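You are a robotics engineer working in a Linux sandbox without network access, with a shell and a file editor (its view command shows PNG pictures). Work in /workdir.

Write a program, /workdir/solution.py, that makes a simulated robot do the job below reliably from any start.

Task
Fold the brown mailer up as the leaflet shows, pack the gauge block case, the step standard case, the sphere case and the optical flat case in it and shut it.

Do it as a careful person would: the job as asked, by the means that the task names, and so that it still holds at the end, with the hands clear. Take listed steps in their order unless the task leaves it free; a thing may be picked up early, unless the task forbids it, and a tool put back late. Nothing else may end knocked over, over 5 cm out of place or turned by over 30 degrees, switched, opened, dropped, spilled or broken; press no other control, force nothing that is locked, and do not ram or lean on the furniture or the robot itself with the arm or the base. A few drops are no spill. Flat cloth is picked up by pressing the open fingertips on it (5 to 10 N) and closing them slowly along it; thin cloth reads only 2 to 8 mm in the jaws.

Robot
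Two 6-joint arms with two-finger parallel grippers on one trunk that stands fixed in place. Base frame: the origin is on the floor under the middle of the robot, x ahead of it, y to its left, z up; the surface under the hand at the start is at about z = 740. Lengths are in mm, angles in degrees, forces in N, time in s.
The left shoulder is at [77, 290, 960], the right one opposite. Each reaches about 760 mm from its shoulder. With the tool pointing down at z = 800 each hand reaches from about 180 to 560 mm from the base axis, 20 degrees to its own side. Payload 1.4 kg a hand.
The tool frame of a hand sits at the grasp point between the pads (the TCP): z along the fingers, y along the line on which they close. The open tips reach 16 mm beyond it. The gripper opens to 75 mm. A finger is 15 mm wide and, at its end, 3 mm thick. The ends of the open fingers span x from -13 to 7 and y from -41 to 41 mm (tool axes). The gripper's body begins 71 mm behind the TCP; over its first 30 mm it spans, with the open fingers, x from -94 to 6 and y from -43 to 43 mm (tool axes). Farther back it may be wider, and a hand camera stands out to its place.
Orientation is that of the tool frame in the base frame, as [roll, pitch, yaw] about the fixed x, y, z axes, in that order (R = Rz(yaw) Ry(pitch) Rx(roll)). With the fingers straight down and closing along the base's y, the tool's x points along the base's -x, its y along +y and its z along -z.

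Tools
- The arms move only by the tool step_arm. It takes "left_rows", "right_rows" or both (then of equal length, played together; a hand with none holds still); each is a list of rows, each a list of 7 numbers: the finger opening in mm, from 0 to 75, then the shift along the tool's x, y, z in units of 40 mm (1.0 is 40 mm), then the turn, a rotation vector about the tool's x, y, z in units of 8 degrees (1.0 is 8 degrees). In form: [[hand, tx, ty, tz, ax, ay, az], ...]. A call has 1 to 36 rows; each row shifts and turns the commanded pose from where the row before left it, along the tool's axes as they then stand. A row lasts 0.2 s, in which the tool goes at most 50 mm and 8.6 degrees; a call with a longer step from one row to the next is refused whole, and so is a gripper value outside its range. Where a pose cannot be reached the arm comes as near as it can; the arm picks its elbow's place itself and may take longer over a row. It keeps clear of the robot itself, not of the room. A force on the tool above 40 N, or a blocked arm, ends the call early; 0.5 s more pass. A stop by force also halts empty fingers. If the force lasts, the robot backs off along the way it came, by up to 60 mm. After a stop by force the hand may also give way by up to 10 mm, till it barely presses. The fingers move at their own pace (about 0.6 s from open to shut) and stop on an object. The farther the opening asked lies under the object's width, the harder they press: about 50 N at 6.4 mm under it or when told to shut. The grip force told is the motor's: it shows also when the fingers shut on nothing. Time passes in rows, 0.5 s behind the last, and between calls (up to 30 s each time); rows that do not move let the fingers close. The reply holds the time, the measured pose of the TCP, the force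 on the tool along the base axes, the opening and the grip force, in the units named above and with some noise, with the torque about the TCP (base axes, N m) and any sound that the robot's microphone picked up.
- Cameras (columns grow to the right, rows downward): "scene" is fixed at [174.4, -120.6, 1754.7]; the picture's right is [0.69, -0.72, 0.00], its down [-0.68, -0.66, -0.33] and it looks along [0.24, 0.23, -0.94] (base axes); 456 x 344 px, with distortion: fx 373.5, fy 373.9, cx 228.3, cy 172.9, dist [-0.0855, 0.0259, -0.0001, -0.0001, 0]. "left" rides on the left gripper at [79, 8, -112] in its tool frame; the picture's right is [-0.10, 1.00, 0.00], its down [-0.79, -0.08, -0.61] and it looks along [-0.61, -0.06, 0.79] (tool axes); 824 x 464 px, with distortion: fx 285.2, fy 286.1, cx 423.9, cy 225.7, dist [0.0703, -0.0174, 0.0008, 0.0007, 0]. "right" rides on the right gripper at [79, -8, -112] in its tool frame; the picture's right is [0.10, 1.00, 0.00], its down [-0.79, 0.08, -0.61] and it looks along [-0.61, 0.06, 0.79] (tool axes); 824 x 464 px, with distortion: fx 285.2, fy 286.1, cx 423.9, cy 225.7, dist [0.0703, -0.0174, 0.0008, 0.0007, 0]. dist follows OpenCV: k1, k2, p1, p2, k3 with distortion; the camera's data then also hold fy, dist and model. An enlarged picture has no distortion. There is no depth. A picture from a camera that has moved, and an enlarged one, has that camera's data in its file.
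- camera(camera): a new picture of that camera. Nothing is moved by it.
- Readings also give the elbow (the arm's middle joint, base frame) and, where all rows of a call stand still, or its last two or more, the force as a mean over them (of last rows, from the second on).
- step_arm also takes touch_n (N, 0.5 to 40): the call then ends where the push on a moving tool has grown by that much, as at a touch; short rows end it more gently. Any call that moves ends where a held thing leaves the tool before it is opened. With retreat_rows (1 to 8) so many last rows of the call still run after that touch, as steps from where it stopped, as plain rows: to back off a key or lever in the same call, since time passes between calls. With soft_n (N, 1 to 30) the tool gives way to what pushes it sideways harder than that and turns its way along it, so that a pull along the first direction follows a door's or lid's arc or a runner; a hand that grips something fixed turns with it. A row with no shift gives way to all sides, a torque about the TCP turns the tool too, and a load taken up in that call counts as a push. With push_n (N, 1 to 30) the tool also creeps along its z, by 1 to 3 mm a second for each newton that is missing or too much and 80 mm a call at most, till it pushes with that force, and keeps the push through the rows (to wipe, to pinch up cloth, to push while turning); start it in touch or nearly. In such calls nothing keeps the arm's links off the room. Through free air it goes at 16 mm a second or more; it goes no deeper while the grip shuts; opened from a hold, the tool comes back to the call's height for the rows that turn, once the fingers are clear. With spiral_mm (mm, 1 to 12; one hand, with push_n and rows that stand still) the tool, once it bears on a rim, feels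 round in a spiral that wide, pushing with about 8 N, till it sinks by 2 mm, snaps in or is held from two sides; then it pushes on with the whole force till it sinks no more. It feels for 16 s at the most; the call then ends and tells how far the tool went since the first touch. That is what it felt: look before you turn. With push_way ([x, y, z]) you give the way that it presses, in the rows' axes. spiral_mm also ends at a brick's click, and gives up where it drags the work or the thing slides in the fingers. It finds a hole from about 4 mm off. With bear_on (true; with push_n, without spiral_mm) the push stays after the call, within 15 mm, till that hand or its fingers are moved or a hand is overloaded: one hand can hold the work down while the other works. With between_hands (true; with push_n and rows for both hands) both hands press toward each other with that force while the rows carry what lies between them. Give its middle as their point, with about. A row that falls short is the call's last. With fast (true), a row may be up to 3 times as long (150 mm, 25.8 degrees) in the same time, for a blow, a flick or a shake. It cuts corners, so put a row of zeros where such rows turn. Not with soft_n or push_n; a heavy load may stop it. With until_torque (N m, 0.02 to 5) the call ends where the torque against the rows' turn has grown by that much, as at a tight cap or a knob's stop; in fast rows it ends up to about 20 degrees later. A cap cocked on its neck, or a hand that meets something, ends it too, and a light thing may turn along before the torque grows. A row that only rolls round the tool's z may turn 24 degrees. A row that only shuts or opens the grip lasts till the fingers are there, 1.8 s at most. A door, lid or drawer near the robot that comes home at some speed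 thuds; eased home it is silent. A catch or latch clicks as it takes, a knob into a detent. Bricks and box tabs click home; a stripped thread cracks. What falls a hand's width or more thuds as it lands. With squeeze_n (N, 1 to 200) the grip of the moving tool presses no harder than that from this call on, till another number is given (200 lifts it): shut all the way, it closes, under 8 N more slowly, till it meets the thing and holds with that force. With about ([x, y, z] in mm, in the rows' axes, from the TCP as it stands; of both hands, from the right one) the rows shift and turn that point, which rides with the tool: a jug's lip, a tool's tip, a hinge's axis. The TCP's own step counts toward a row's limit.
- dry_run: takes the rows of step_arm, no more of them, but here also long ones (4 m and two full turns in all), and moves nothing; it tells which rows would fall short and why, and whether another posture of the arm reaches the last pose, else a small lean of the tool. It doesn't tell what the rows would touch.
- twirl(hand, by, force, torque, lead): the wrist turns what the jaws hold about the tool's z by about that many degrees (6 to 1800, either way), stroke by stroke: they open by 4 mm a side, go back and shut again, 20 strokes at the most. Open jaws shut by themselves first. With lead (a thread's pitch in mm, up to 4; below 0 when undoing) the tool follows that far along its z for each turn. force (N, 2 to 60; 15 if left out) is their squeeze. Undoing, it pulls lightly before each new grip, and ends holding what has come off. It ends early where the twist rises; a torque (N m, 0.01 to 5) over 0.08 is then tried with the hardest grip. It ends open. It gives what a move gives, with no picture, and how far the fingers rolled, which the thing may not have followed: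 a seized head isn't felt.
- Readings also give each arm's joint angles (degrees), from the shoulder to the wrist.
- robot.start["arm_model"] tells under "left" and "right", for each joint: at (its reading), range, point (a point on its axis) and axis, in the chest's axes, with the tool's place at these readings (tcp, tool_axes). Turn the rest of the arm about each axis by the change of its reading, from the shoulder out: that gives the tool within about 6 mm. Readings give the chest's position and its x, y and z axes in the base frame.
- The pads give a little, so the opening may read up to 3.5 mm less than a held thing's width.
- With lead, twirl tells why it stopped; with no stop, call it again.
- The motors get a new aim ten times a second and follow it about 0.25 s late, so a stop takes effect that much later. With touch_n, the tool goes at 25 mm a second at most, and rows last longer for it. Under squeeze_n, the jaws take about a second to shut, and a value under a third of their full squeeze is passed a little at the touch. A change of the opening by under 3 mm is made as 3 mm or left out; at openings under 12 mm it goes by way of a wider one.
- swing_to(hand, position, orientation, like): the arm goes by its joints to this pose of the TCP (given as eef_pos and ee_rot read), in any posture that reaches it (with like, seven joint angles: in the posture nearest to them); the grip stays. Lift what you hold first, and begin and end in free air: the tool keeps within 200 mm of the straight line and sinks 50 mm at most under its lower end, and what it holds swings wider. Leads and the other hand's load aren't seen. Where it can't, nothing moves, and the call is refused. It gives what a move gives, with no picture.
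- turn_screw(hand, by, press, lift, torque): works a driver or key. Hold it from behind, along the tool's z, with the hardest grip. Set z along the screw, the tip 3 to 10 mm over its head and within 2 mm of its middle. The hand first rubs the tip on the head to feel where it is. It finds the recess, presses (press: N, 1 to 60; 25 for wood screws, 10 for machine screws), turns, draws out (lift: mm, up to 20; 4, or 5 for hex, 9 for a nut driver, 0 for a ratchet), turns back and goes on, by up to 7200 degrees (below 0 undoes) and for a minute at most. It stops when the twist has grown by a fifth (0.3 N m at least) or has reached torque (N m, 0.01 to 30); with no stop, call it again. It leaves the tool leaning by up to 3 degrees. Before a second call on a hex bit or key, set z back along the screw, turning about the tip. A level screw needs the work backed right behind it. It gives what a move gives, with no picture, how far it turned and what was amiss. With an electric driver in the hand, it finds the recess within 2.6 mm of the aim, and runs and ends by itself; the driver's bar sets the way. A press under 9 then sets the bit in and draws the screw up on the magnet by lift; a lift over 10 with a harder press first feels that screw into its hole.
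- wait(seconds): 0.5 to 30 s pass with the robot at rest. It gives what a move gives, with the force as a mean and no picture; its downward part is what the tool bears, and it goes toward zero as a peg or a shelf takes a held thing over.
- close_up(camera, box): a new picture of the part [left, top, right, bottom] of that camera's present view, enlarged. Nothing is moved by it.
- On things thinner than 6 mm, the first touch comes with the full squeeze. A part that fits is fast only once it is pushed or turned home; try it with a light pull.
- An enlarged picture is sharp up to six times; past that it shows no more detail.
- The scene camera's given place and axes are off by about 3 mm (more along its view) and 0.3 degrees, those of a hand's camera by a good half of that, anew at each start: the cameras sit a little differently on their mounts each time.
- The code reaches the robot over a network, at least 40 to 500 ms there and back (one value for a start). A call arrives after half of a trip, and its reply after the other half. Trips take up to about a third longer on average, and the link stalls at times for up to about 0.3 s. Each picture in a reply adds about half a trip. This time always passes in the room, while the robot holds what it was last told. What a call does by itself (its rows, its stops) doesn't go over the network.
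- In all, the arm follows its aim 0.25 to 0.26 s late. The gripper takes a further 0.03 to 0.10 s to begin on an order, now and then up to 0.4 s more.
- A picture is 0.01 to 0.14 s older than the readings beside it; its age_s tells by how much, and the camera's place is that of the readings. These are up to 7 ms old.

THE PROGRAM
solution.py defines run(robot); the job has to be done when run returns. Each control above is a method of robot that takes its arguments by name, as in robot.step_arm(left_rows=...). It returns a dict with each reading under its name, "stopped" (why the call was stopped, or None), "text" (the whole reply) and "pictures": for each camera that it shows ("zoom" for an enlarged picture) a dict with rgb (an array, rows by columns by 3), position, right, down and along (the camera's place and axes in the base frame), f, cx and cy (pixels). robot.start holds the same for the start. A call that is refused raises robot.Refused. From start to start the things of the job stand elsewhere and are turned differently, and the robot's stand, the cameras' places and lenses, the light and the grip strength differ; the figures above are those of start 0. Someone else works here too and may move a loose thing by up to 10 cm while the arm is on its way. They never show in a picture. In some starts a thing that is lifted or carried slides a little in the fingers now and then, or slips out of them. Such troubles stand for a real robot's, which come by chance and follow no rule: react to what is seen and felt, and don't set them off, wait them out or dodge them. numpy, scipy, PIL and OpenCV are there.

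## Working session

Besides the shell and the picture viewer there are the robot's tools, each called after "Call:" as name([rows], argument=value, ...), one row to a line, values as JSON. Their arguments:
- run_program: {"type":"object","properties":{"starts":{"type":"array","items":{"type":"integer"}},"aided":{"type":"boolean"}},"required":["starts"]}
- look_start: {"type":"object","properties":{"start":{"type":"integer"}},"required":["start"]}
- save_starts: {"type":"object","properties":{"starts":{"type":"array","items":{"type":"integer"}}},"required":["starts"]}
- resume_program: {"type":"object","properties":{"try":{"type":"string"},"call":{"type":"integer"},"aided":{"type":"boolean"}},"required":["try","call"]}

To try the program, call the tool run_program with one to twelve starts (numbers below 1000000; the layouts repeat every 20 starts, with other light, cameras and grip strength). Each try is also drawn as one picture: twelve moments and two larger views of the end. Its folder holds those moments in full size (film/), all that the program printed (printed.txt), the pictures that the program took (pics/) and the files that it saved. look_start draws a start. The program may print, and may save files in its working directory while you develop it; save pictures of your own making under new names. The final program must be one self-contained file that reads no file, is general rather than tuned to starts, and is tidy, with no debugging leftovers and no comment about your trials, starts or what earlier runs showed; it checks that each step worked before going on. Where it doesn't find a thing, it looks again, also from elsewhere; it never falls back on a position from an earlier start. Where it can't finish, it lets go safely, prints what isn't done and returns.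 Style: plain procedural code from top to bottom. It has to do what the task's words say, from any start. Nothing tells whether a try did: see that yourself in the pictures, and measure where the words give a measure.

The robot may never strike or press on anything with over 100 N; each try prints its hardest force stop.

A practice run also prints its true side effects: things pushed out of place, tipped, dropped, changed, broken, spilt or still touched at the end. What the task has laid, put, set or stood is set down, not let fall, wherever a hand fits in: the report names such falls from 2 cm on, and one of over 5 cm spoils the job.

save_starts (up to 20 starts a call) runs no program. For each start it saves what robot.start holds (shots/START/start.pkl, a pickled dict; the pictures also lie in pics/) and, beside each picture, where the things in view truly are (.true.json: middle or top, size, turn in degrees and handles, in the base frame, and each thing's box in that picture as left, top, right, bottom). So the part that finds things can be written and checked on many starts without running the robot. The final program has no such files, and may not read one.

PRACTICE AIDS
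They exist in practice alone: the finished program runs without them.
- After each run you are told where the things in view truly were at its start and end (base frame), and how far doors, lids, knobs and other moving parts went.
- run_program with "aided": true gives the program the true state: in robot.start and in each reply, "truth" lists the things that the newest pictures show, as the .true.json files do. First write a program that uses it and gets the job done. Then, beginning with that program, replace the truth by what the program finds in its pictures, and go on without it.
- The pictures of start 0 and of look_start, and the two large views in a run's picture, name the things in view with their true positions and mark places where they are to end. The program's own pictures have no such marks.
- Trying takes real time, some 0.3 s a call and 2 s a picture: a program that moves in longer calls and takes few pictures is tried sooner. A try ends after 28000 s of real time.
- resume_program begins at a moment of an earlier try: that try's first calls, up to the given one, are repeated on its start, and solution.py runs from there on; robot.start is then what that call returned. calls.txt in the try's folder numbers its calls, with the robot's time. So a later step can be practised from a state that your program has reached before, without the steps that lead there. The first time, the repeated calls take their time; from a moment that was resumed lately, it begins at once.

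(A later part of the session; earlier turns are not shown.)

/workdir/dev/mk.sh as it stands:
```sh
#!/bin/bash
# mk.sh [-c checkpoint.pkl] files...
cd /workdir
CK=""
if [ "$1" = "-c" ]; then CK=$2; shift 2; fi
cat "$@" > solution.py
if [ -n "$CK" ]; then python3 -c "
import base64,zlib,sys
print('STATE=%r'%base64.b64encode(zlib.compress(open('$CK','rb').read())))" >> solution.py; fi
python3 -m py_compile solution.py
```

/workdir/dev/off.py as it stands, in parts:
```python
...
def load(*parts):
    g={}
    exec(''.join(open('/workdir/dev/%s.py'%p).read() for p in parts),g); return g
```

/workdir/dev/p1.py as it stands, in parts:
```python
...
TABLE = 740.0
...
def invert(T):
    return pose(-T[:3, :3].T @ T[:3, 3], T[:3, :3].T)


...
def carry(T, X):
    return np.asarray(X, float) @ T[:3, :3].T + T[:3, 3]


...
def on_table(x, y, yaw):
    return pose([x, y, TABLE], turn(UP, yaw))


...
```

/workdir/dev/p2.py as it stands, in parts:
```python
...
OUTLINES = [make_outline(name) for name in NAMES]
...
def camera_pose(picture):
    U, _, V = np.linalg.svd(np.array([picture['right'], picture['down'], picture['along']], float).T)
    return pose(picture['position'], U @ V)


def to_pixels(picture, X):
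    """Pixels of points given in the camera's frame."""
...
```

```bash
cd /workdir; cat dev/p6.py; cat dev/dbg.py; cat dev/r.sh
```

```text
# ---------------------------------------------------------------- shutting

def grip_wall(hand):
    """Holds the box by one of its side walls."""
    spot = lambda w, force=None: at(hand, (-27, 85, w), 0, 35, 0, HEEL, force)
    job.arms[hand].grip = 36
    move({hand: [spot(130), spot(75), spot(42)]})
    set_grip(hand, 0, squeeze_n=200)
    move({hand: spot(42, (0, 0, -12))}, step=12)


def let_go_wall(hand):
    move({hand: job.arms[hand].aim})
    set_grip(hand, 36)
    lift(hand)


def behind_wing(hand, wing, push=True):
    """The stop at which the fingertips bear on the outer face of a wing of the lid."""
    frame = panel_frames({'back': 89, 'lid': 10 * cs(wing)[0] * push, 'left wing': wing})['left wing']
    yaw = np.interp(wing, (0, 45, 90, 155), (-100, -85, -65, -35))
    return at(hand, carry(frame, (158, 113, -3)), yaw, 57, 0, TIP, frame[:3, 2] * (2.5 + wing / 70) if push else None)


def fold_wing(hand):
    job.arms[hand].grip = 0
    first = behind_wing(hand, -25, False)
    side = job.M[:3, 1] * SIGN[hand]
    move({hand: [pose(first[:3, 3] + 60 * side + 30 * UP, first[:3, :3]), first]})
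    for part in ((0, 22, 45), (67, 90), (110, 130, 150, 150)):
        move({hand: [behind_wing(hand, wing) for wing in part]}, step=15); show('wing', hand); angles()
    job.robot.wait(seconds=10)
    move({hand: [behind_wing(hand, wing, wing > 120) for wing in (130, 110, 90, 60)]}, step=20)
    last = job.arms[hand].aim
    move({hand: pose(last[:3, 3] + 50 * side + 40 * UP, last[:3, :3])})


def on_lid(hand, lid, tuck, panel, place, roll, finger, force=None, v=0):
    """The stop at which a fingertip is at a place of the lid or the tuck flap: the back finger (1) or the front one (-1)."""
    frame = panel_frames({'back': 89, 'lid': lid, 'tuck': tuck})[panel]
    return at(hand, carry(frame, (place[0], v, place[1])), -90, 45, roll, (5, finger * job.arms[hand].grip / 2, 16), force)


def crease_tuck(hand):
    spot = lambda lid, tuck, along=245: on_lid(hand, lid, tuck, 'tuck', (along, 1.5), lid + tuck, 0, v=40)
    job.arms[hand].grip = 50
    move({hand: [spot(0, 0, 310), spot(0, 0)]})
    set_grip(hand, 0); show('pinch', hand); angles()
    move({hand: [spot(-tuck / 12, tuck) for tuck in (20, 40, 60, 90, 90)]}, step=12); show('tuck', hand); angles()
    job.robot.wait(seconds=3)
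    move({hand: [spot(-tuck / 12, tuck) for tuck in (60, 45)]}, step=12)
    set_grip(hand, 40)
    move({hand: spot(-5, 45, 300)}); angles()


def on_tuck(hand, lid, tuck, roll, moments, along=249.5, off=0):
    """The stop at which the front fingertip bears on the tuck flap, with these moments on the lid's crease and its own."""
    frames = panel_frames({'back': 89, 'lid': lid, 'tuck': tuck})
    place = carry(frames['tuck'], (along, 0, 0))
    levers = [place - carry(frames[name], (*PANELS[name][1], THICK / 2)) for name in ('lid', 'tuck')]
    back, up = np.linalg.solve([(-w, u) for u, _, w in levers], moments)
    return on_lid(hand, lid, tuck, 'tuck', (along, -off), roll, -1, np.array([back, 0, up]), -20)


def hold_rim(hand):
    job.arms[hand].grip = 0
    spot = lambda w, force=None: at(hand, (-20, 84, w), 0, 25, -32, HEEL, force)
    move({hand: [spot(130), spot(80), spot(68)]}); settle(hand)
    move({hand: [spot(61.5, (0, 0, -f)) for f in (0, 2)]}, step=3)
    move({hand: spot(61.5, (0, 0, -16))}, step=12); show('holder', hand, HEEL)


def shut_lid(hand, most):
    arm = job.arms[hand]
    def go(*stops, step=8, **options):
        move({hand: list(stops)}, step=step, **options); show('', hand, (5, -arm.grip / 2, 16)); angles()
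    arm.grip = 0
    first = on_tuck(hand, 0, 35, 55, (0, 0), 258, 8)[0]
    go(pose(first[:3, 3] + 40 * UP, first[:3, :3]), first, step=30)
    go(*[on_tuck(hand, 0, *s, 256, 3) for s in ((50, 55, (0, 50)), (70, 55, (0, 100)), (90, 50, (0, 130)))])
    go(*[on_tuck(hand, -3, *s, 256, 3) for s in ((110, 45, (0, 140)), (most, 45, (0, 140)))])
    settle(hand); show('settled', hand, (5, -arm.grip / 2, 16)); angles()
    job.robot.wait(seconds=3)
    go(*[on_tuck(hand, 0, *s, 256, 3) for s in ((90, 40, (0, 30)), (50, 20, (0, 0)))], step=15)
    arm.grip = 55
    rest = 0.58 * most - 4
    moments = lambda lid, tuck: (140 * np.clip(lid / 24, 0, 1), 140 * np.clip((tuck - rest + 14) / (most - rest + 14), 0, 1))
    state = lambda lid, tuck, roll: on_tuck(hand, lid, tuck, roll, moments(lid, tuck))
    go(state(0, rest - 20, 0), step=15)
    go(state(0, 85, -5), state(5, 105, -10))
    arm.grip = 48
    go(state(35, 110, 8), state(50, 112, 22))
    settle(hand); show('settled', hand, (5, -arm.grip / 2, 16)); angles()
    arm.grip = 43
    go(state(62, 112, 32), state(70, 106, 39))
    top = lambda lid, roll, force: on_lid(hand, lid, 0, 'lid', (189, 0), roll, 1, np.array([0, 0, -force]), -20)
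    go(top(72, 35, 2), top(74, 0, 2.5))
    go(top(90, 0, 3))
    go(top(90, 0, 8))
    job.robot.wait(seconds=10); angles()
    go(top(90, 0, 0), top(80, 0, 0), top(50, 0, 0))


# ================= development helpers
import pickle, base64, time, zlib
np.set_printoptions(precision=1, suppress=True, linewidth=200)
SHORT={'front wall':'front','back wall':'back','outer wall':'outer','inner wall':'inner','wall top':'top','lid wing':'wing','tuck flap':'tuck','lid flap':'tuck'}
def truth():
    out={}
    for t in job.reply.get('truth',[]):
        n=t['name'].replace('brown mailer ','')
        for a,b in SHORT.items(): n=n.replace(a,b)
        out[n]=t
    return out
def abbr(k): return k if ' ' not in k else k[0].upper()+''.join(w[:2] if i<len(k.split())-2 else w[:3] for i,w in enumerate(k.split()[1:]))
def angles(tag='',only=None):
    pickle.dump((job.robot.count,{k:v for k,v in vars(job).items() if k not in ('robot','reply','views')}),open('ck_%d.pkl'%job.robot.count,'wb'))
    t=truth(); m=t.get('brown mailer',{})
    print('  #%d'%job.robot.count,tag,m.get('centre'),m.get('yaw'),m.get('tilt') or '',' '.join('%s=%.0f'%(abbr(k),v['now']) for k,v in sorted(t.items()) if 'now' in v and abs(v['now'])>0.7 and not (only and k.startswith(OTHER[only]))))
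def show(tag,hand,point=(0,0,16)):
    point=np.array(point)*(1,SIGN[hand],1)
    T=invert(job.M)@where(hand); A=invert(job.M)@job.arms[hand].aim
    print(tag,hand[0],carry(T,point),'err',carry(T,point)-carry(A,point),'a%.1f'%apart(T,A)[1],'F',-job.M[:3,:3].T@job.reply[hand+'_force'],'op',job.reply[hand+'_opening'],job.reply['stopped'] or '')
class Counting:
    def __init__(s,robot,count=0): s.robot=robot; s.start=robot.start; s.Refused=robot.Refused; s.count=count
    def __getattr__(s,name):
        f=getattr(s.robot,name)
        def g(**k):
            s.count+=1; r=f(**k)
            if 'truth' in r and hasattr(job,'reply'): job.reply['truth']=r['truth']
            if r.get('stopped') and 'as was asked' not in r['stopped']: print('STOPPED',s.count,r['stopped'][:200])
            for key in r if not r.get('stopped') else ():
                if not ('joints allow' in key or 'times; it has' in key or 'mean force' in key or key in ('taken','stops so far','t','stopped','text','pictures','truth','chest position','chest axes') or key.split('_')[-1] in ('pos','rot','force','torque','opening','joint angles','elbow')): print('NOTE',s.count,key,':',str(r[key])[:260])
            return r
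        return g
def checkpoint(name):
    state={k:v for k,v in vars(job).items() if k not in ('robot','reply')}
    pickle.dump((job.robot.count,state),open('ck_%s.pkl'%name,'wb')); print('checkpoint',name,'call',job.robot.count)
def restore(robot):
    count,state=pickle.loads(zlib.decompress(base64.b64decode(STATE)))
    vars(job).update(state); job.robot=Counting(robot,count); job.reply=robot.start
    for a in job.arms.values(): a.flex=getattr(a,'flex',np.zeros(6)); a.adrift=getattr(a,'adrift',False)
def overlay(view,name,M=None,ang=None,C=None):
    im=(255*(view.picture['rgb']/255.)**0.6).astype(np.uint8).copy()
    for T,o in zip(frames_in(view.C if C is None else C,job.M if M is None else M,job.angles if ang is None else ang),OUTLINES):
        X=carry(T,np.c_[o,np.full(len(o),THICK/2)]); X=X[X[:,2]>10]
        if len(X)>2: cv2.polylines(im,[np.round(to_pixels(view.picture,X)*8).astype(np.int32)],True,(255,255,0),1,cv2.LINE_AA,shift=3)
    cv2.imwrite(name+'.png',im[...,::-1])
def at0(place,yaw=0,pitch=0,roll=0,point=(0,0,16),force=None):
    T=job.M@tool_at(place,attitude(yaw,pitch,roll),point)
    return T if force is None else (T,job.M[:3,:3]@np.asarray(force,float),np.asarray(point,float))
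def true_M():
    m=truth()['brown mailer']; return on_table(m['centre'][0],m['centre'][1],m['yaw']+90)
_angles=angles
def angles(tag='',only=None):
    if not getattr(job,'lidonly',False): return _angles(tag,only)
    pickle.dump((job.robot.count,{k:v for k,v in vars(job).items() if k not in ('robot','reply','views')}),open('ck_%d.pkl'%job.robot.count,'wb'))
    t=truth(); m=t.get('brown mailer',{})
    print('  #%d'%job.robot.count,tag,m.get('centre'),m.get('yaw'),m.get('tilt') or '',' '.join('%s=%.0f'%(abbr(k),v['now']) for k,v in sorted(t.items()) if 'now' in v and k.split()[-1] in ('lid','tuck','wing')))
#!/bin/bash
# r.sh RUN CALL exp  -> builds solution.py from the parts + dbg + experiment, with the state of that run's call
cd /workdir
P=$(ls dev/p[0-9].py)
if [ "$1" = "-" ]; then dev/mk.sh $P dev/dbg.py dev/$2.py; exit; fi
dev/mk.sh -c $(ls runs/$1_*/ck_$2.pkl | head -1) $P dev/dbg.py dev/$3.py
```

```bash
cd /workdir; for e in e19 e21 e25 e26 e27 e28 e29; do echo "#### $e"; cat dev/$e.py; done; cat dev/mk.sh; cat dev/off.py
```

```text
#### e19
def shift(x,y):
    for k in range(5):
        job.M=true_M(); goal=on_table(x,y,0)
        far,turned=apart(job.M,goal)
        if far<12 and turned<4 or k==4: break
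        drag(blend(job.M,goal,1.2)); stand_by(*HANDS); look('scene'); angles('dragged')
def run(robot):
    restore(robot)
    look('scene'); job.M=true_M(); stand_by(*HANDS)
    shift(428,-35)
    raise_wall('front')
    stand_by(*HANDS)
    shift(390,0)
    for hand in HANDS:
        job.M=true_M()
        hold_floor(OTHER[hand],14)
        for wall in ('front','back'):
            fold_ear(hand,wall,82); look(hand); angles(wall)
        if hand=='right':
            for wall in ('back','front'): nudge_wall(hand,wall)
        lift(OTHER[hand]); stand_by(*HANDS); look('scene'); angles('ears')
#### e21
def side(hand):
    pry(hand,-8,208,150,(5,10,15,22,30,45,60,75,90),15); look(hand); angles('pried')
    job.arms[hand].grip=55
    move({hand:[at(hand,(-8,190,90),0,15,-10,(3,37.5,16)),at(hand,(-8,235,90),0,22,0,(3,-29,16)),at(hand,(-8,222,12),0,22,0,(3,-29,16))]}); settle(hand); look(hand); angles('released')
    move({hand:[over_side(hand,a,f,55) for a,f in ((0,60),(30,60),(60,65),(88,75),(92,95))]},step=15); show('up',hand,(3,-29,16)); angles()
    for f,op in ((110,50),(122,45),(134,38)):
        job.arms[hand].grip=op
        move({hand:over_side(hand,90,f,op)},step=8); show(str(f),hand,(3,-op/2-1.5,16)); angles()
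    job.arms[hand].grip=0
    for v,w,F in ((74,34,5),(78,30,7),(82,27,9),(84,25,11),(84,22,14),(84,18,16)):
        move({hand:[at(hand,(-8,v,w),0,22,0,(3,0,16),(0,0,-F))]*3},step=8,squeeze_n=6); show(str((v,w)),hand,(3,0,16)); angles()
    job.robot.close_up(camera=hand,box=[280,0,560,260])
def run(robot):
    restore(robot)
    job.M=true_M()
    stand_by('right'); nudge_back('right',71); stand_by('right'); nudge_front('right'); stand_by('right'); look('right'); angles('nudged')
    T=job.arms['left'].aim; move({'left':(T,-20*UP,HEEL)},step=12)
    side('right')
#### e25
def by_side(hand, v, w, roll, inward=0, down=0, finger=1, u=-22):
    return at(hand, (u, v, w), 0, 25, roll, (4, finger * job.arms[hand].grip / 2, 16), (0, -inward, -down))
def round_side(hand, angle, radius, roll, radial=0, along=0, finger=1):
    c, s = cs(angle)
    return by_side(hand, 88.2 + radius * c, 1.5 + radius * s, roll, radial * c + along * s, radial * s - along * c, finger)
def run(robot):
    restore(robot); hand='left'; arm=job.arms[hand]
    def go(*stops, step=8, **options):
        move({hand: list(stops)}, step=step, **options); show('', hand, (4, 0, 16)); angles(only=hand)
    arm.grip=44
    go(by_side(hand,222,10,-50),by_side(hand,188,12,-50),round_side(hand,20,100,-45,0,1),round_side(hand,45,100,-35,0,1),step=15)
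    go(round_side(hand,45,55,-35,0,0,0),step=15)
    arm.grip=0
    go(*[round_side(hand,45,55,-35,0,1.5,0)]*6,squeeze_n=25)
    go(*[round_side(hand,a,55,r,0,1.7,0) for a,r in ((60,-20),(80,-2))])
    job.robot.wait(seconds=5)
    go(*[round_side(hand,a,r,roll,0,-f,0) for a,r,roll,f in ((60,56,0,0),(40,57,3,1),(20,58,8,2))])
    go(*[by_side(hand,*s,0) for s in ((146,5,12,0,3),(145.5,4,20,0,3),(145.5,4,20,0,3))],squeeze_n=200)
    job.robot.wait(seconds=10); angles(only=hand)
    arm.grip=25
    go(by_side(hand,145.5,6,15,0,0,0),by_side(hand,140,40,5,0,0,0),by_side(hand,135,115,0,0,0,0),step=15)
    look('left')
#### e26
def by_side(hand, v, w, roll, inward=0, down=0, finger=1, u=-18):
    return at(hand, (u, v, w), 0, 26, roll, (4, finger * job.arms[hand].grip / 2, 16), (0, -inward, -down))
def run(robot):
    restore(robot); hand='left'; arm=job.arms[hand]
    def go(*stops, step=8, **options):
        move({hand: list(stops)}, step=step, **options); show('', hand, (4, arm.grip/2, 16)); angles(only=hand)
    arm.grip=25
    go(by_side(hand,145.5,6,15,0,0,0),by_side(hand,140,40,5,0,0,0),by_side(hand,135,115,0,0,0,0),step=15)
    arm.grip=55
    go(*[by_side(hand,*s,-1) for s in ((175,110,-30,0,0),(160,76,-40,0,0),(120,76,-40,1,0),(90,78,-40,1.5,.5))],step=15)
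    for v,w,roll,arm.grip,inward,down in ((116,40,-40,50,2,.5),(100,46,-40,42,2.5,1),(89.7,46,-40,35,2.5,1),(89.7,37,-36,31,2.5,3),(89.7,28,-20,28,2.5,5),(89.7,16,0,25,2.5,5)):
        go(by_side(hand,v,w,roll,inward,down))
    arm.grip=0
    pinch = lambda down: [by_side(hand,84.8,17,0,0,down,0)] * 5
    go(*pinch(0), squeeze_n=10)
    go(*pinch(0), squeeze_n=40)
    for S,F in ((9,18),(14,26)):
        go(*pinch(0), squeeze_n=S)
        go(*pinch(F), squeeze_n=S)
        if 'heard' in job.reply: break
    go(*pinch(0), squeeze_n=200)
    set_grip(hand,30); angles('open')
#### e27
def by_side(hand, v, w, roll, inward=0, down=0, finger=1, u=-18):
    return at(hand, (u, v, w), 0, 26, roll, (4, finger * job.arms[hand].grip / 2, 16), (0, -inward, -down))
def run(robot):
    restore(robot); hand='left'; arm=job.arms[hand]
    def go(*stops, step=8, **options):
        move({hand: list(stops)}, step=step, **options); show('', hand, (4, arm.grip/2, 16)); angles(only=hand)
    go(by_side(hand,89.7,12,0,2.5,5))
    arm.grip=0
    pinch = lambda down: [by_side(hand,84.8,15,0,0,down,0)] * 4
    go(*pinch(0)[:2], *pinch(-7), squeeze_n=200)
    for S,F in ((200,0),(9,0),(9,18),(9,0)):
        go(*pinch(F), squeeze_n=S)
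    set_grip(hand,30,squeeze_n=200); angles('open')
    lift('left'); lift('right'); stand_by(*HANDS); look('scene'); look('left'); angles('box')
#### e28
def run(robot):
    restore(robot); job.M=true_M(); job.lidonly=True; look("scene")
    grip_wall('right'); show('hold','right')
    fold_wing('left'); stand_by('left'); let_go_wall('right'); stand_by('right'); look('scene'); angles('wing')
    job.M=true_M()
    grip_wall('left'); show('hold','left')
    fold_wing('right'); stand_by('right'); angles('wing')
    crease_tuck('right'); stand_by('right'); let_go_wall('left'); stand_by('left'); look('scene'); angles('tuck')
#### e29
def run(robot):
    restore(robot); job.M=true_M()
    hold_rim('right'); angles('held')
    shut_lid('left',125)
    lift(*HANDS); stand_by(*HANDS); look('scene'); angles('end')
#!/bin/bash
# mk.sh [-c checkpoint.pkl] files...
cd /workdir
CK=""
if [ "$1" = "-c" ]; then CK=$2; shift 2; fi
cat "$@" > solution.py
if [ -n "$CK" ]; then python3 -c "
import base64,zlib,sys
print('STATE=%r'%base64.b64encode(zlib.compress(open('$CK','rb').read())))" >> solution.py; fi
python3 -m py_compile solution.py
# offline loader: exec the parts, no robot
import pickle,sys,json,glob
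def load(*parts):
    g={}
    exec(''.join(open('/workdir/dev/%s.py'%p).read() for p in parts),g); return g
```

View /workdir/pics/leaflet.png

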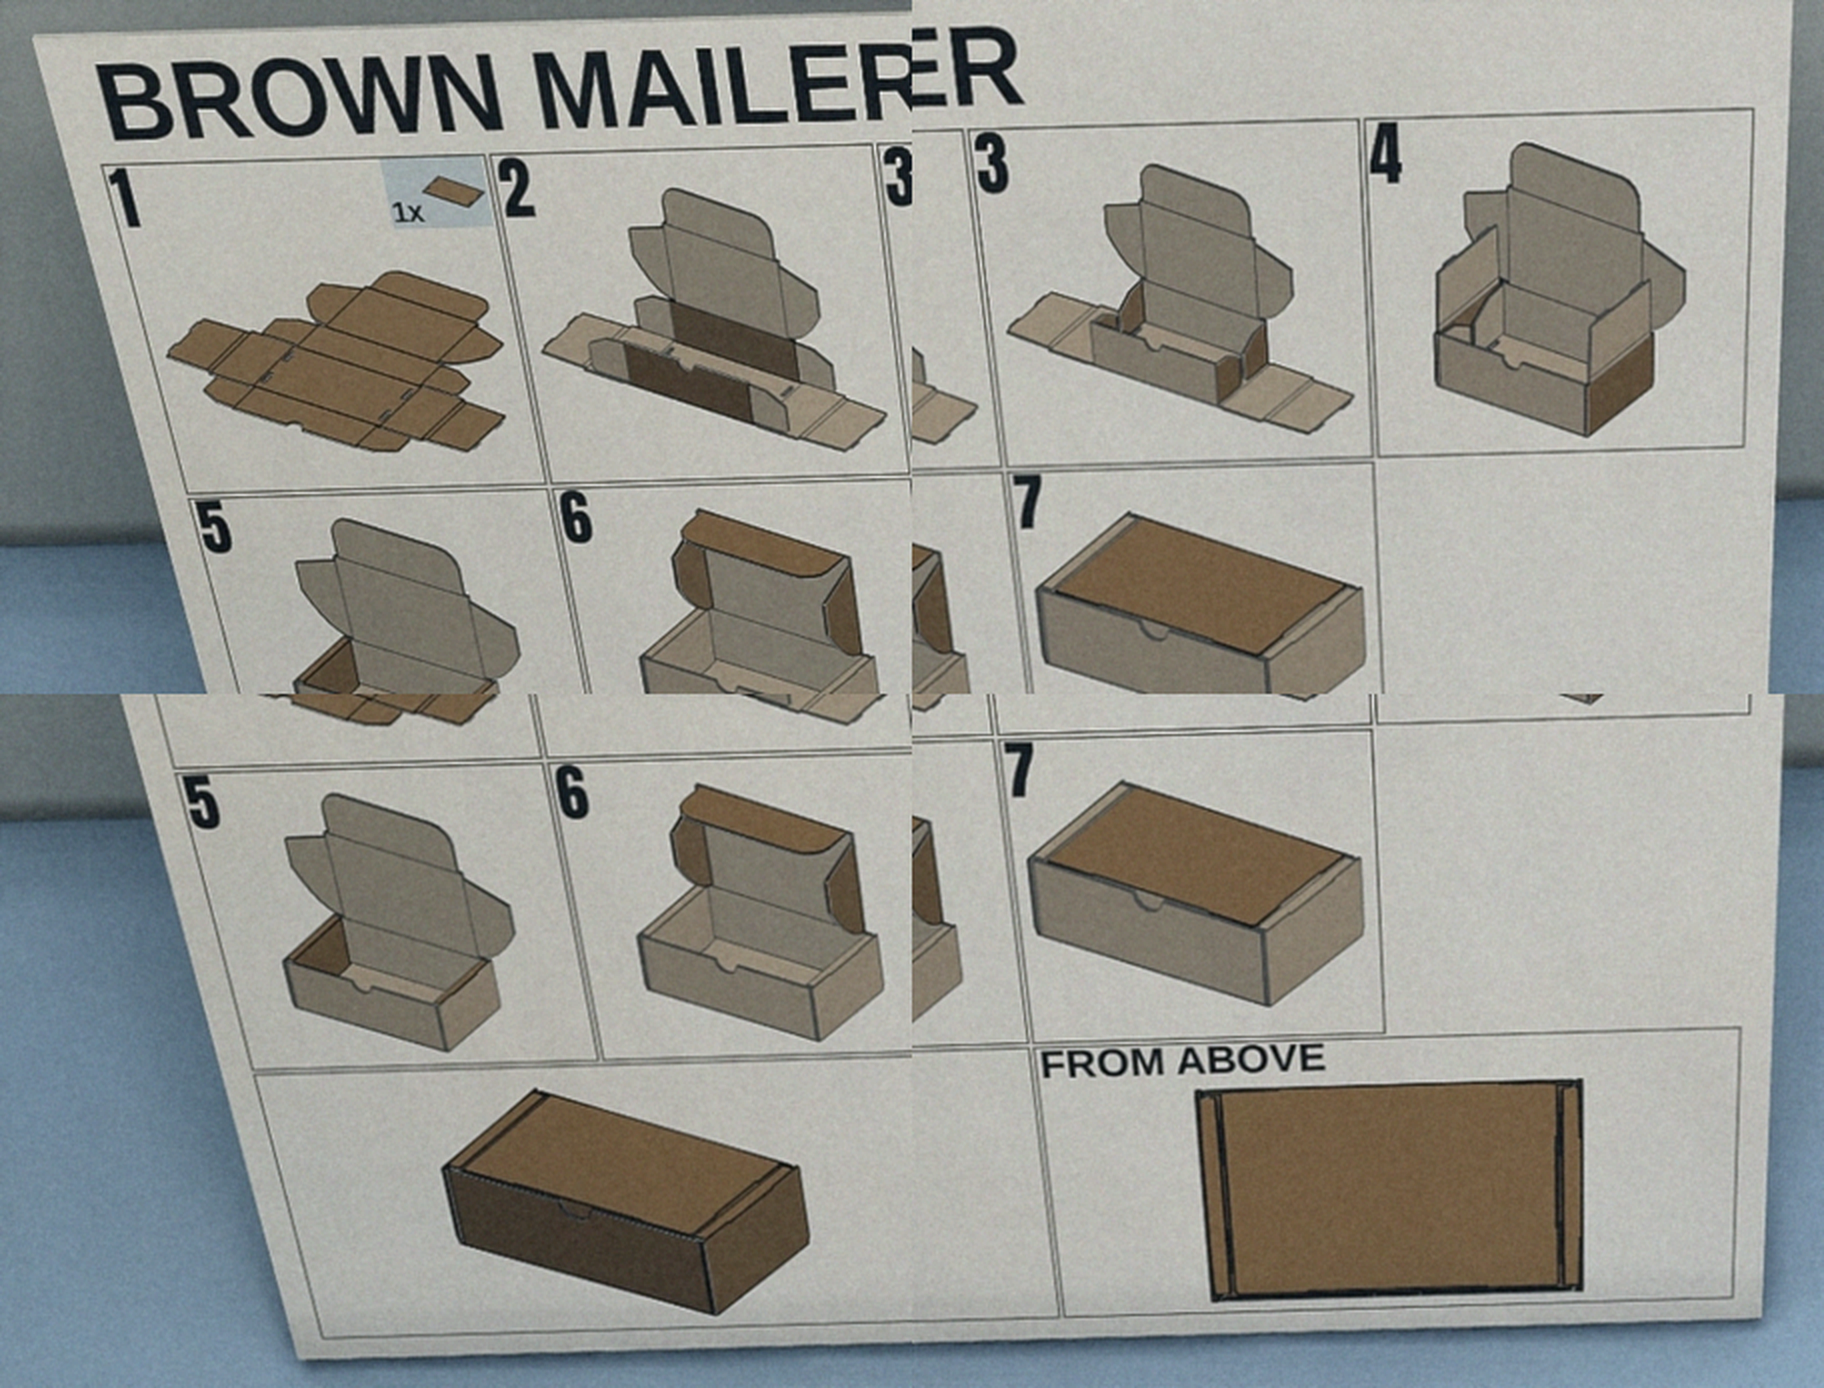

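View /workdir/start0/pics/000_scene.png

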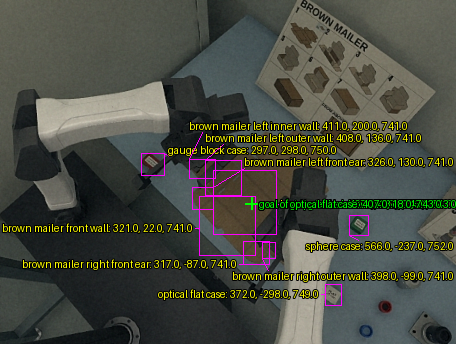

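```bash
cd /workdir; python3 - <<'E'
import json,glob
for f in sorted(glob.glob('shots/3/pics/*')): print(f)
d=json.load(open(glob.glob('shots/3/pics/*scene.true.json')[0]))
for t in (d if isinstance(d,list) else d.get('things',d)): print(str(t)[:260])
E
cat dev/geo.py; cat dev/tile.py
```

```text
shots/3/pics/000_left.json
shots/3/pics/000_left.png
shots/3/pics/000_left.true.json
shots/3/pics/000_right.json
shots/3/pics/000_right.png
shots/3/pics/000_right.true.json
shots/3/pics/000_scene.json
shots/3/pics/000_scene.png
shots/3/pics/000_scene.true.json
{'name': 'brown mailer', 'centre': [445.0, 115.0, 741.0], 'size': [176.0, 108.0, 3.0], 'yaw': -96.0, 'tilt': 0, 'foot_top_z': [740.0, 743.0], 'box': [184, 168, 259, 235]}
{'name': 'gauge block case', 'centre': [659.0, 395.0, 750.0], 'size': [58.0, 36.0, 20.0], 'yaw': -16.0, 'tilt': 0, 'foot_top_z': [740.0, 760.0], 'box': [160, 80, 183, 103]}
{'name': 'brown mailer inside', 'top': [449.0, 115.0, 743.0], 'size': [132.0, 81.0], 'yaw': -96.0}
{'name': 'step standard case', 'centre': [413.0, 425.0, 749.0], 'size': [50.0, 36.0, 18.0], 'yaw': -99.0, 'tilt': 0, 'foot_top_z': [740.0, 758.0], 'box': [112, 149, 118, 156]}
{'name': 'sphere case', 'centre': [526.0, -109.0, 752.0], 'size': [36.0, 36.0, 24.0], 'yaw': -178.0, 'tilt': 0, 'foot_top_z': [740.0, 764.0], 'box': [299, 203, 317, 222]}
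{'name': 'optical flat case', 'centre': [415.0, -254.0, 749.0], 'size': [42.0, 36.0, 18.0], 'yaw': -116.0, 'tilt': 0, 'foot_top_z': [740.0, 758.0], 'box': [328, 264, 349, 285]}
{'name': 'brown mailer right front ear', 'centre': [353.0, 16.0, 741.0], 'handles': [[355.0, -3.0, 741.0]], 'moves': 'turns', 'axis': [-0.99, 0.11, 0.0], 'pivot': [353.0, 39.0, 741.0], 'now': -0.0, 'shut_open': [90.0, 0.0], 'box': [225, 236, 242, 257]}
{'name': 'brown mailer left front ear', 'centre': [376.0, 232.0, 741.0], 'handles': [[382.0, 249.0, 741.0]], 'moves': 'turns', 'axis': [0.99, -0.11, 0.0], 'pivot': [371.0, 208.0, 741.0], 'now': -0.0, 'shut_open': [90.0, 0.0], 'box': [163, 192, 184, 217]}
{'name': 'brown mailer right inner wall', 'centre': [426.0, -66.0, 741.0], 'handles': [[424.0, -86.0, 741.0]], 'moves': 'turns', 'axis': [-0.99, 0.11, 0.0], 'pivot': [429.0, -37.0, 741.0], 'now': 0.0, 'shut_open': [90.0, 0.0], 'box': [270, 217, 295, 255]}
{'name': 'brown mailer right wall top', 'centre': [429.0, -34.0, 741.0], 'moves': 'turns', 'axis': [-0.99, 0.11, 0.0], 'pivot': [430.0, -30.0, 741.0], 'now': 0.0, 'shut_open': [90.0, 0.0], 'box': [270, 215, 278, 228]}
{'name': 'brown mailer right outer wall', 'centre': [433.0, -2.0, 741.0], 'moves': 'turns', 'axis': [-0.99, 0.11, 0.0], 'pivot': [436.0, 27.0, 741.0], 'now': -0.0, 'shut_open': [90.0, 0.0], 'box': [243, 202, 277, 226]}
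{'name': 'brown mailer front wall', 'centre': [363.0, 124.0, 741.0], 'moves': 'turns', 'axis': [0.11, 0.99, 0.0], 'pivot': [392.0, 121.0, 741.0], 'now': 0.0, 'shut_open': [90.0, 0.0], 'box': [173, 200, 237, 253]}
{'name': 'brown mailer left outer wall', 'centre': [458.0, 232.0, 741.0], 'moves': 'turns', 'axis': [0.99, -0.11, 0.0], 'pivot': [455.0, 203.0, 741.0], 'now': -0.0, 'shut_open': [90.0, 0.0], 'box': [171, 156, 206, 199]}
{'name': 'brown mailer left wall top', 'centre': [461.0, 264.0, 741.0], 'moves': 'turns', 'axis': [0.99, -0.11, 0.0], 'pivot': [461.0, 260.0, 741.0], 'now': 0.0, 'shut_open': [90.0, 0.0], 'box': [169, 156, 189, 182]}
{'name': 'brown mailer left inner wall', 'centre': [465.0, 296.0, 741.0], 'handles': [[467.0, 316.0, 741.0]], 'moves': 'turns', 'axis': [0.99, -0.11, 0.0], 'pivot': [462.0, 267.0, 741.0], 'now': 0.0, 'shut_open': [90.0, 0.0], 'box': [152, 146, 187, 181]}
{'name': 'brown mailer right back ear', 'centre': [515.0, -2.0, 741.0], 'handles': [[509.0, -19.0, 741.0]], 'moves': 'turns', 'axis': [-0.99, 0.11, 0.0], 'pivot': [520.0, 22.0, 741.0], 'now': 0.0, 'shut_open': [90.0, 0.0], 'box': [259, 186, 281, 210]}

# ================= offline geometry (dev only)
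from scipy.spatial import cKDTree
def _poly_pts(poly,h):
    poly=np.array(poly,float); pts=[np.linspace(a,b,max(1,int(np.linalg.norm(b-a)/h*1.5)),endpoint=False) for a,b in zip(poly,np.roll(poly,-1,0))]
    lo,hi=poly.min(0),poly.max(0)
    g=[(x,y) for x in np.arange(lo[0],hi[0],h) for y in np.arange(lo[1],hi[1],h) if cv2.pointPolygonTest(poly.astype(np.float32),(x,y),False)>0]
    return np.vstack(pts+([np.array(g)] if g else []))
def _box(x,y,z,h=8):
    ax=[np.linspace(a,b,max(2,int((b-a)/h)+2)) for a,b in (x,y,z)]
    G=np.stack(np.meshgrid(*ax,indexing='ij'),-1); m=np.ones(G.shape[:3],bool); m[1:-1,1:-1,1:-1]=False
    return G[m]
def _cyl(a,b,r,h=10):
    a,b=np.array(a,float),np.array(b,float); d=unit(b-a); e=unit(np.cross(d,[.3,.5,.8])); f=np.cross(d,e)
    ph=np.linspace(0,2*np.pi,int(6.3*r/h)+2,endpoint=False); ring=np.outer(np.cos(ph),e)+np.outer(np.sin(ph),f)
    return np.vstack([p+r*ring for p in np.linspace(a,b,int(np.linalg.norm(b-a)/h)+2)]+[a+r/2*ring,b+r/2*ring])
_F=_poly_pts([(6,16),(-6,16),(-22,-8),(-52,-35),(-90,-52),(-90,-62),(6,-62)],5)
_FT=np.interp(-_F[:,1],[-16,10,35,55],[2.7,8,18,27])
_BODY=np.vstack([_box((-94,7),(-48,48),(-85,-62)),_cyl((-44,0,-85),(-44,0,-135),30),_box((-20,95),(-12,12),(-135,-118)),_box((66,98),(-22,22),(-140,-105))])
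def finger_pts(op): return np.vstack([np.c_[_F[:,0],s*(op/2+t),_F[:,1]] for s in (1,-1) for t in (0*_FT,_FT)])
def hand_pts(T,op): return carry(T,np.vstack([finger_pts(op),_BODY]))
def arm_pts(hand,q):
    T,ax,pt=chain(job.arms[hand],q); z=ax[5]*np.sign(ax[5]@T[:3,2]); w=pt[5]-z*35; out=unit(pt[4]-w)
    return np.vstack([_cyl(pt[5],pt[5]-z*62,31),_cyl(w,w+out*85,31),_cyl(pt[3]-ax[3]*36,pt[3]+ax[3]*36,33),_cyl(pt[3],w+out*60,28),_cyl(pt[3],pt[2]+(pt[3]-pt[2])*.1,36,16)])
PANEL_PTS={n:_poly_pts(PANELS[n][3],5) for n in NAMES}
def card_pts(ang,M=None):
    fr=panel_frames(ang); M=job.M if M is None else M
    return {n:carry(M@fr[n],np.c_[p,np.full(len(p),1.5)]) for n,p in PANEL_PTS.items()}
def gap(A,B): return cKDTree(A).query(B,distance_upper_bound=150)[0].min()
Q0=np.array([25.0,45,80,45,90,0])
def examine(poses,ang=None,ops={},quiet=False,tag=''):
    """poses: hand -> stop. prints joints, room, clearances."""
    res={}; clouds={}; cmd={}
    for h,stop in poses.items():
        T,F,pt=stop if isinstance(stop,tuple) else (stop,np.zeros(3),np.zeros(3))
        a=job.arms[h]; q,short=solve_true(a,T,Q0); _,ax,P=chain(a,q)
        dq=jacobian(ax,P,carry(T,pt))[:3].T@F/1000/STIFFNESS; qc=q+dq
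        room=-short if short>.5 else min(min((x-a.limits[:,0]).min(),(a.limits[:,1]-x).min(),x[2]-12) for x in (q,qc))
        H=hand_pts(T,ops.get(h,0)); A=arm_pts(h,q); clouds[h]=np.vstack([H,A]); Tc=chain(a,qc)[0]
        cmd[h]=(hand_pts(Tc,ops.get(h,0)),arm_pts(h,qc))
        far=np.linalg.norm(H-carry(T,(0,0,16)),axis=1)>ops.get(h,0)/2+14
        r=dict(q=q,room=room,off=apart(Tc,T),table=clouds[h][np.r_[far,np.ones(len(A),bool)]][:,2].min()-TABLE,minx=min(clouds[h][:len(H)+400,0].min(),cmd[h][0][:,0].min()))
        if ang is not None:
            tr=cKDTree(clouds[h]); tf=cKDTree(clouds[h][np.r_[far,np.ones(len(A),bool)]])
            r['card']={n:round(tf.query(p,distance_upper_bound=60)[0].min()-1.5) for n,p in card_pts(ang).items() if tf.query(p,distance_upper_bound=14)[0].min()<14}
        res[h]=r
    if len(poses)==2:
        res['hands']=gap(clouds['left'],clouds['right']); res['cmd']=min(gap(cmd['left'][1],np.vstack(cmd['right'])),gap(cmd['right'][1],np.vstack(cmd['left'])))
    if not quiet:
        print(tag,*['%s q%s room %.0f off %.0f/%.0f tab %.0f x %.0f %s |'%(h[0],res[h]['q'].round().astype(int).tolist(),res[h]['room'],*res[h]['off'],res[h]['table'],res[h]['minx'],res[h].get('card','')) for h in poses],*['%s %.0f'%(k,min(res[k],999)) for k in ('hands','cmd') if k in res])
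    res['clouds']=clouds
    return res
def draw(res,ang,size=420,scale=0.85):
    """three views in the mailer's frame: from the front, from the left, from above"""
    Mi=invert(job.M); ims=[]
    fr=panel_frames(ang)
    for ax in (((0,-1,0),(0,0,-1),(0,0,110)),((-1,0,0),(0,0,-1),(20,0,110)),((0,-1,0),(-1,0,0),(20,0,0))):
        im=np.full((size,size,3),255,np.uint8); A=np.array(ax[:2],float); P=lambda X:((X-ax[2])@A.T*scale+size/2)
        for h,c in (('left',(230,150,150)),('right',(150,200,150))):
            if h in res['clouds']:
                for p in P(carry(Mi,res['clouds'][h])).astype(int): cv2.circle(im,tuple(p.tolist()),1,c,-1)
        for n in NAMES:
            o=np.array(PANELS[n][3],float); cv2.polylines(im,[(P(carry(fr[n],np.c_[o,np.full(len(o),1.5)]))*8).astype(np.int32)],True,(0,60,140),1,cv2.LINE_AA,shift=3)
        ims.append(im)
    return np.hstack(ims)
def offline(x=370,y=0,yaw=0):
    st=pickle.load(open('/workdir/shots/0/start.pkl','rb')); job.arms={h:make_arm(st,h) for h in HANDS}; job.M=on_table(x,y,yaw); job.angles={}
import sys,cv2,numpy as np
# tile.py out cols scale gamma files...
out,cols,sc,g=sys.argv[1],int(sys.argv[2]),float(sys.argv[3]),float(sys.argv[4])
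ims=[]
for f in sys.argv[5:]:
    im=cv2.imread(f); im=(255*(im/255.)**g).astype(np.uint8)
    im=cv2.resize(im,None,fx=sc,fy=sc,interpolation=cv2.INTER_AREA if sc<1 else cv2.INTER_CUBIC)
    cv2.putText(im,f.split('/')[-1][:-4],(3,12),0,0.45,(0,255,255),1); ims.append(im)
H=max(i.shape[0] for i in ims); W=max(i.shape[1] for i in ims)
rows=(len(ims)+cols-1)//cols
o=np.zeros((H*rows,W*cols,3),np.uint8)
for k,i in enumerate(ims): o[(k//cols)*H:(k//cols)*H+i.shape[0],(k%cols)*W:(k%cols)*W+i.shape[1]]=i
cv2.imwrite(out,o)
```

```bash
cd /workdir; cat > dev/layouts.py <<'E'
import sys; sys.path.insert(0,'/workdir/dev')
from off import *
globals().update(load('p1','p2'))
COL={'gauge block case':(0,0,255),'step standard case':(255,80,0),'sphere case':(0,160,0),'optical flat case':(200,200,200)}
def things(s):
    out={}
    for f in glob.glob('/workdir/shots/%d/pics/*.true.json'%s):
        d=json.load(open(f))
        for t in (d if isinstance(d,list) else d.get('things',d)): out[t['name']]=t
    return out
if __name__=='__main__':
    ims=[]; sc=0.33
    for s in range(20):
        pic=pickle.load(open('/workdir/shots/%d/start.pkl'%s,'rb'))['pictures']['scene']
        xs,ys=np.arange(850,100,-1/sc),np.arange(620,-620,-1/sc)
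        G=np.stack([*np.meshgrid(xs,ys,indexing='ij'),np.full((len(xs),len(ys)),TABLE)],-1)
        px=to_pixels(pic,carry(invert(camera_pose(pic)),G))
        im=cv2.remap(pic['rgb'][...,::-1].copy(),px[...,0].astype(np.float32),px[...,1].astype(np.float32),cv2.INTER_LINEAR)
        im=(255*np.clip(im/np.percentile(im,98),0,1)**0.7).astype(np.uint8)
        P=lambda X:np.c_[(620-X[:,1])*sc,(850-X[:,0])*sc]
        T=things(s)
        for n,t in T.items():
            if n in COL:
                F=on_table(*t['centre'][:2],t['yaw']); a,b=np.array(t['size'][:2])/2
                cv2.polylines(im,[(P(carry(F,[(a,b,0),(-a,b,0),(-a,-b,0),(a,-b,0)]))*8).astype(np.int32)],True,COL[n],1,cv2.LINE_AA,shift=3)
        m=T['brown mailer']; F=on_table(*m['centre'][:2],m['yaw']+90)
        for o in OUTLINES: cv2.polylines(im,[(P(carry(F,np.c_[o,0*o[:,0]]))*8).astype(np.int32)],True,(0,255,255),1,cv2.LINE_AA,shift=3)
        cv2.putText(im,str(s),(3,14),0,0.5,(0,255,255),1); ims.append(im)
        print(s,[n for n in COL if n not in T],[n for n in T if n not in COL and not n.startswith('brown')])
    cv2.imwrite('/workdir/pics/layouts.png',np.vstack([np.hstack(ims[i:i+4]) for i in range(0,20,4)]))
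E
python3 dev/layouts.py | grep -v '\[\] \[\]'
```

```text
2 [] ['blue lens', 'scratched gold lens', 'red stop ring']
4 [] ['scratched gold lens', 'blue lens', 'red stop ring', 'probe hood']
5 [] ['scratched gold lens', 'blue lens', 'red stop ring', 'probe hood']
13 [] ['scratched gold lens', 'blue lens', 'red stop ring', 'probe hood']
```

View /workdir/pics/layouts.png

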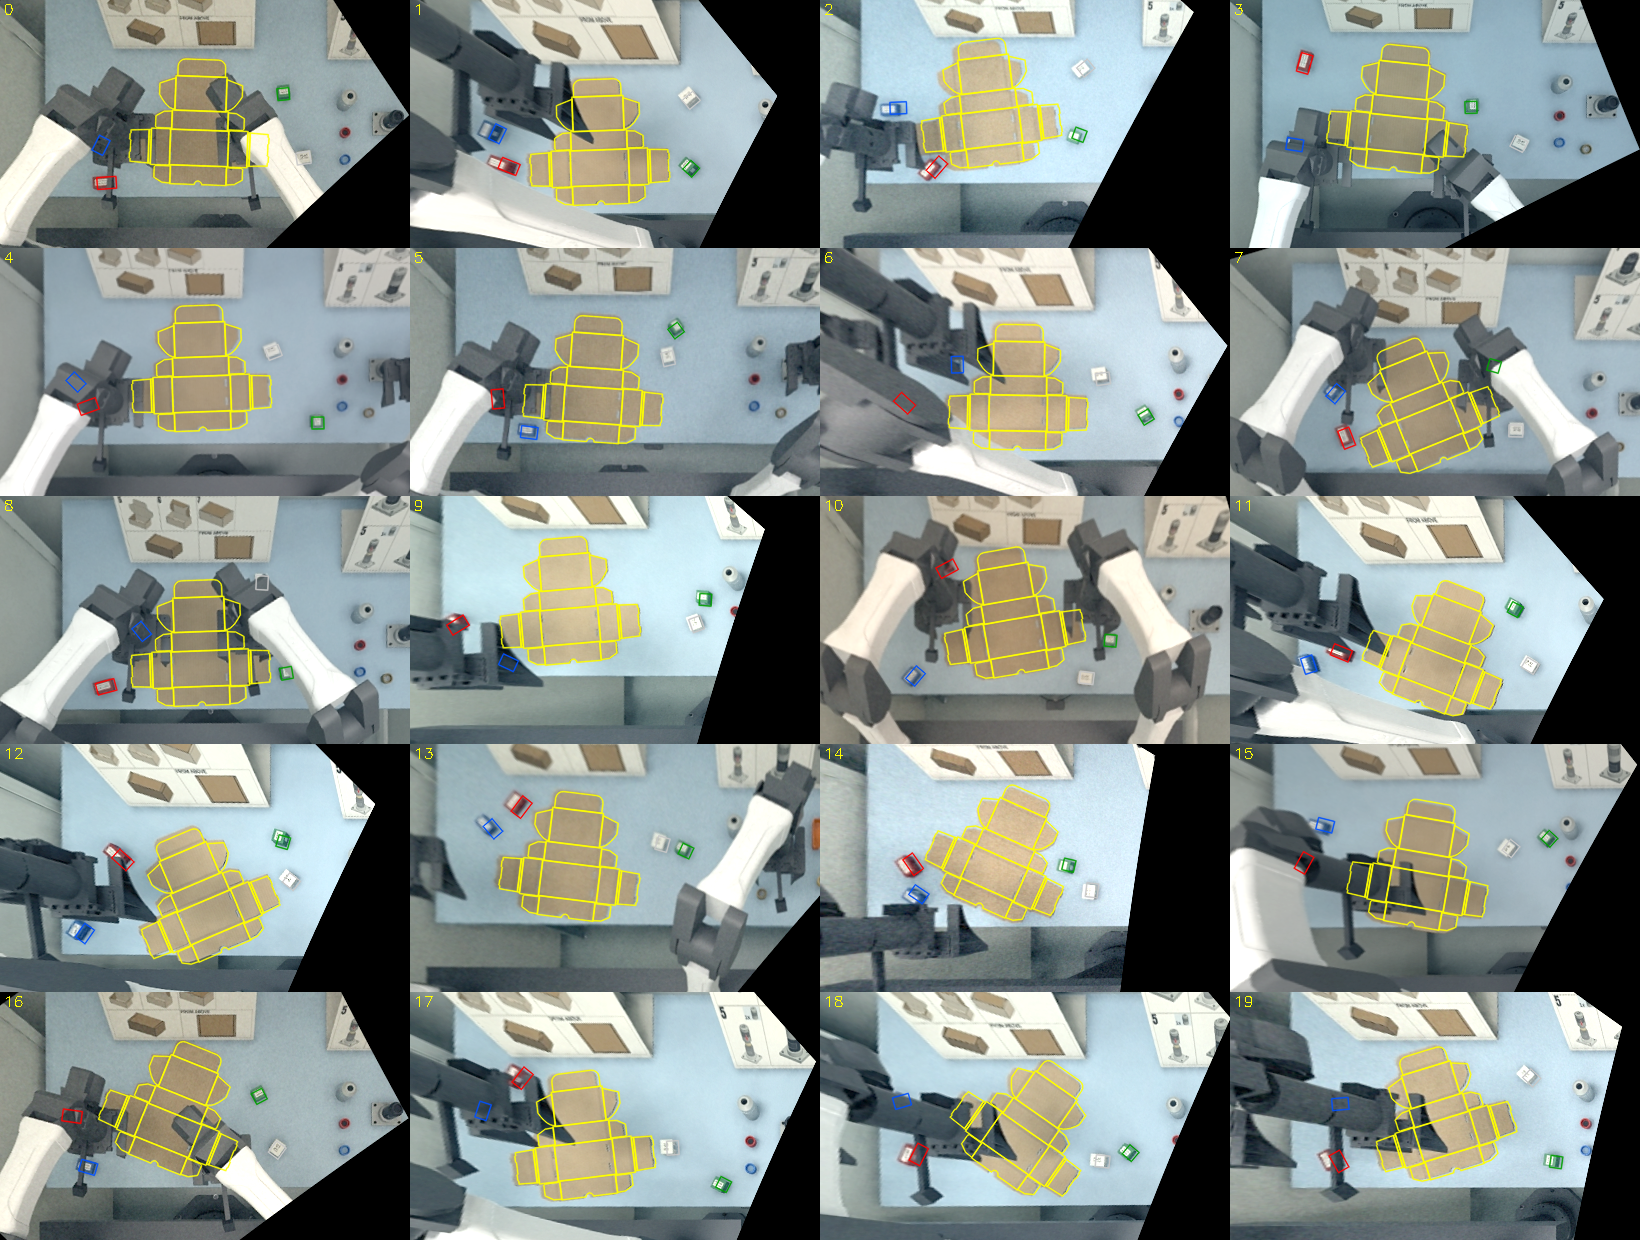

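```bash
cd /workdir; ls runs/058_start0/pics runs/040_start0/pics runs/037_start0/pics runs/060_start0/pics | head -60; cat runs/058_start0/calls.txt | tail -3
```

```text
runs/037_start0/pics:
165_scene.json
165_scene.png
166_scene.json
166_scene.png
193_left.json
193_left.png
209_left.json
209_left.png
219_scene.json
219_scene.png
227_scene.json
227_scene.png
239_left.json
239_left.png
246_left.json
246_left.png
249_scene.json
249_scene.png
260_right.json
260_right.png
266_right.json
266_right.png
276_scene.json
276_scene.png

runs/040_start0/pics:
270_right.json
270_right.png
281_right.json
281_right.png
291_right.json
291_right.png
296_right.json
296_right.png
308_zoom.json
308_zoom.png

runs/058_start0/pics:
374_scene.json
374_scene.png
375_left.json
375_left.png

runs/060_start0/pics:
377_left.json
377_left.png
378_scene.json
378_scene.png
395_scene.json
395_scene.png
420_scene.json
420_scene.png
308 690.7 s step_arm
309 691.0 s camera
310 691.4 s camera
```

```bash
cd /workdir; python3 dev/tile.py pics/t.png 3 0.6 0.7 runs/037_start0/pics/{193_left,209_left,246_left,260_right}.png runs/040_start0/pics/270_right.png runs/058_start0/pics/375_left.png runs/058_start0/pics/374_scene.png runs/037_start0/pics/276_scene.png runs/060_start0/pics/420_scene.png
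```

```text
(no output)
```

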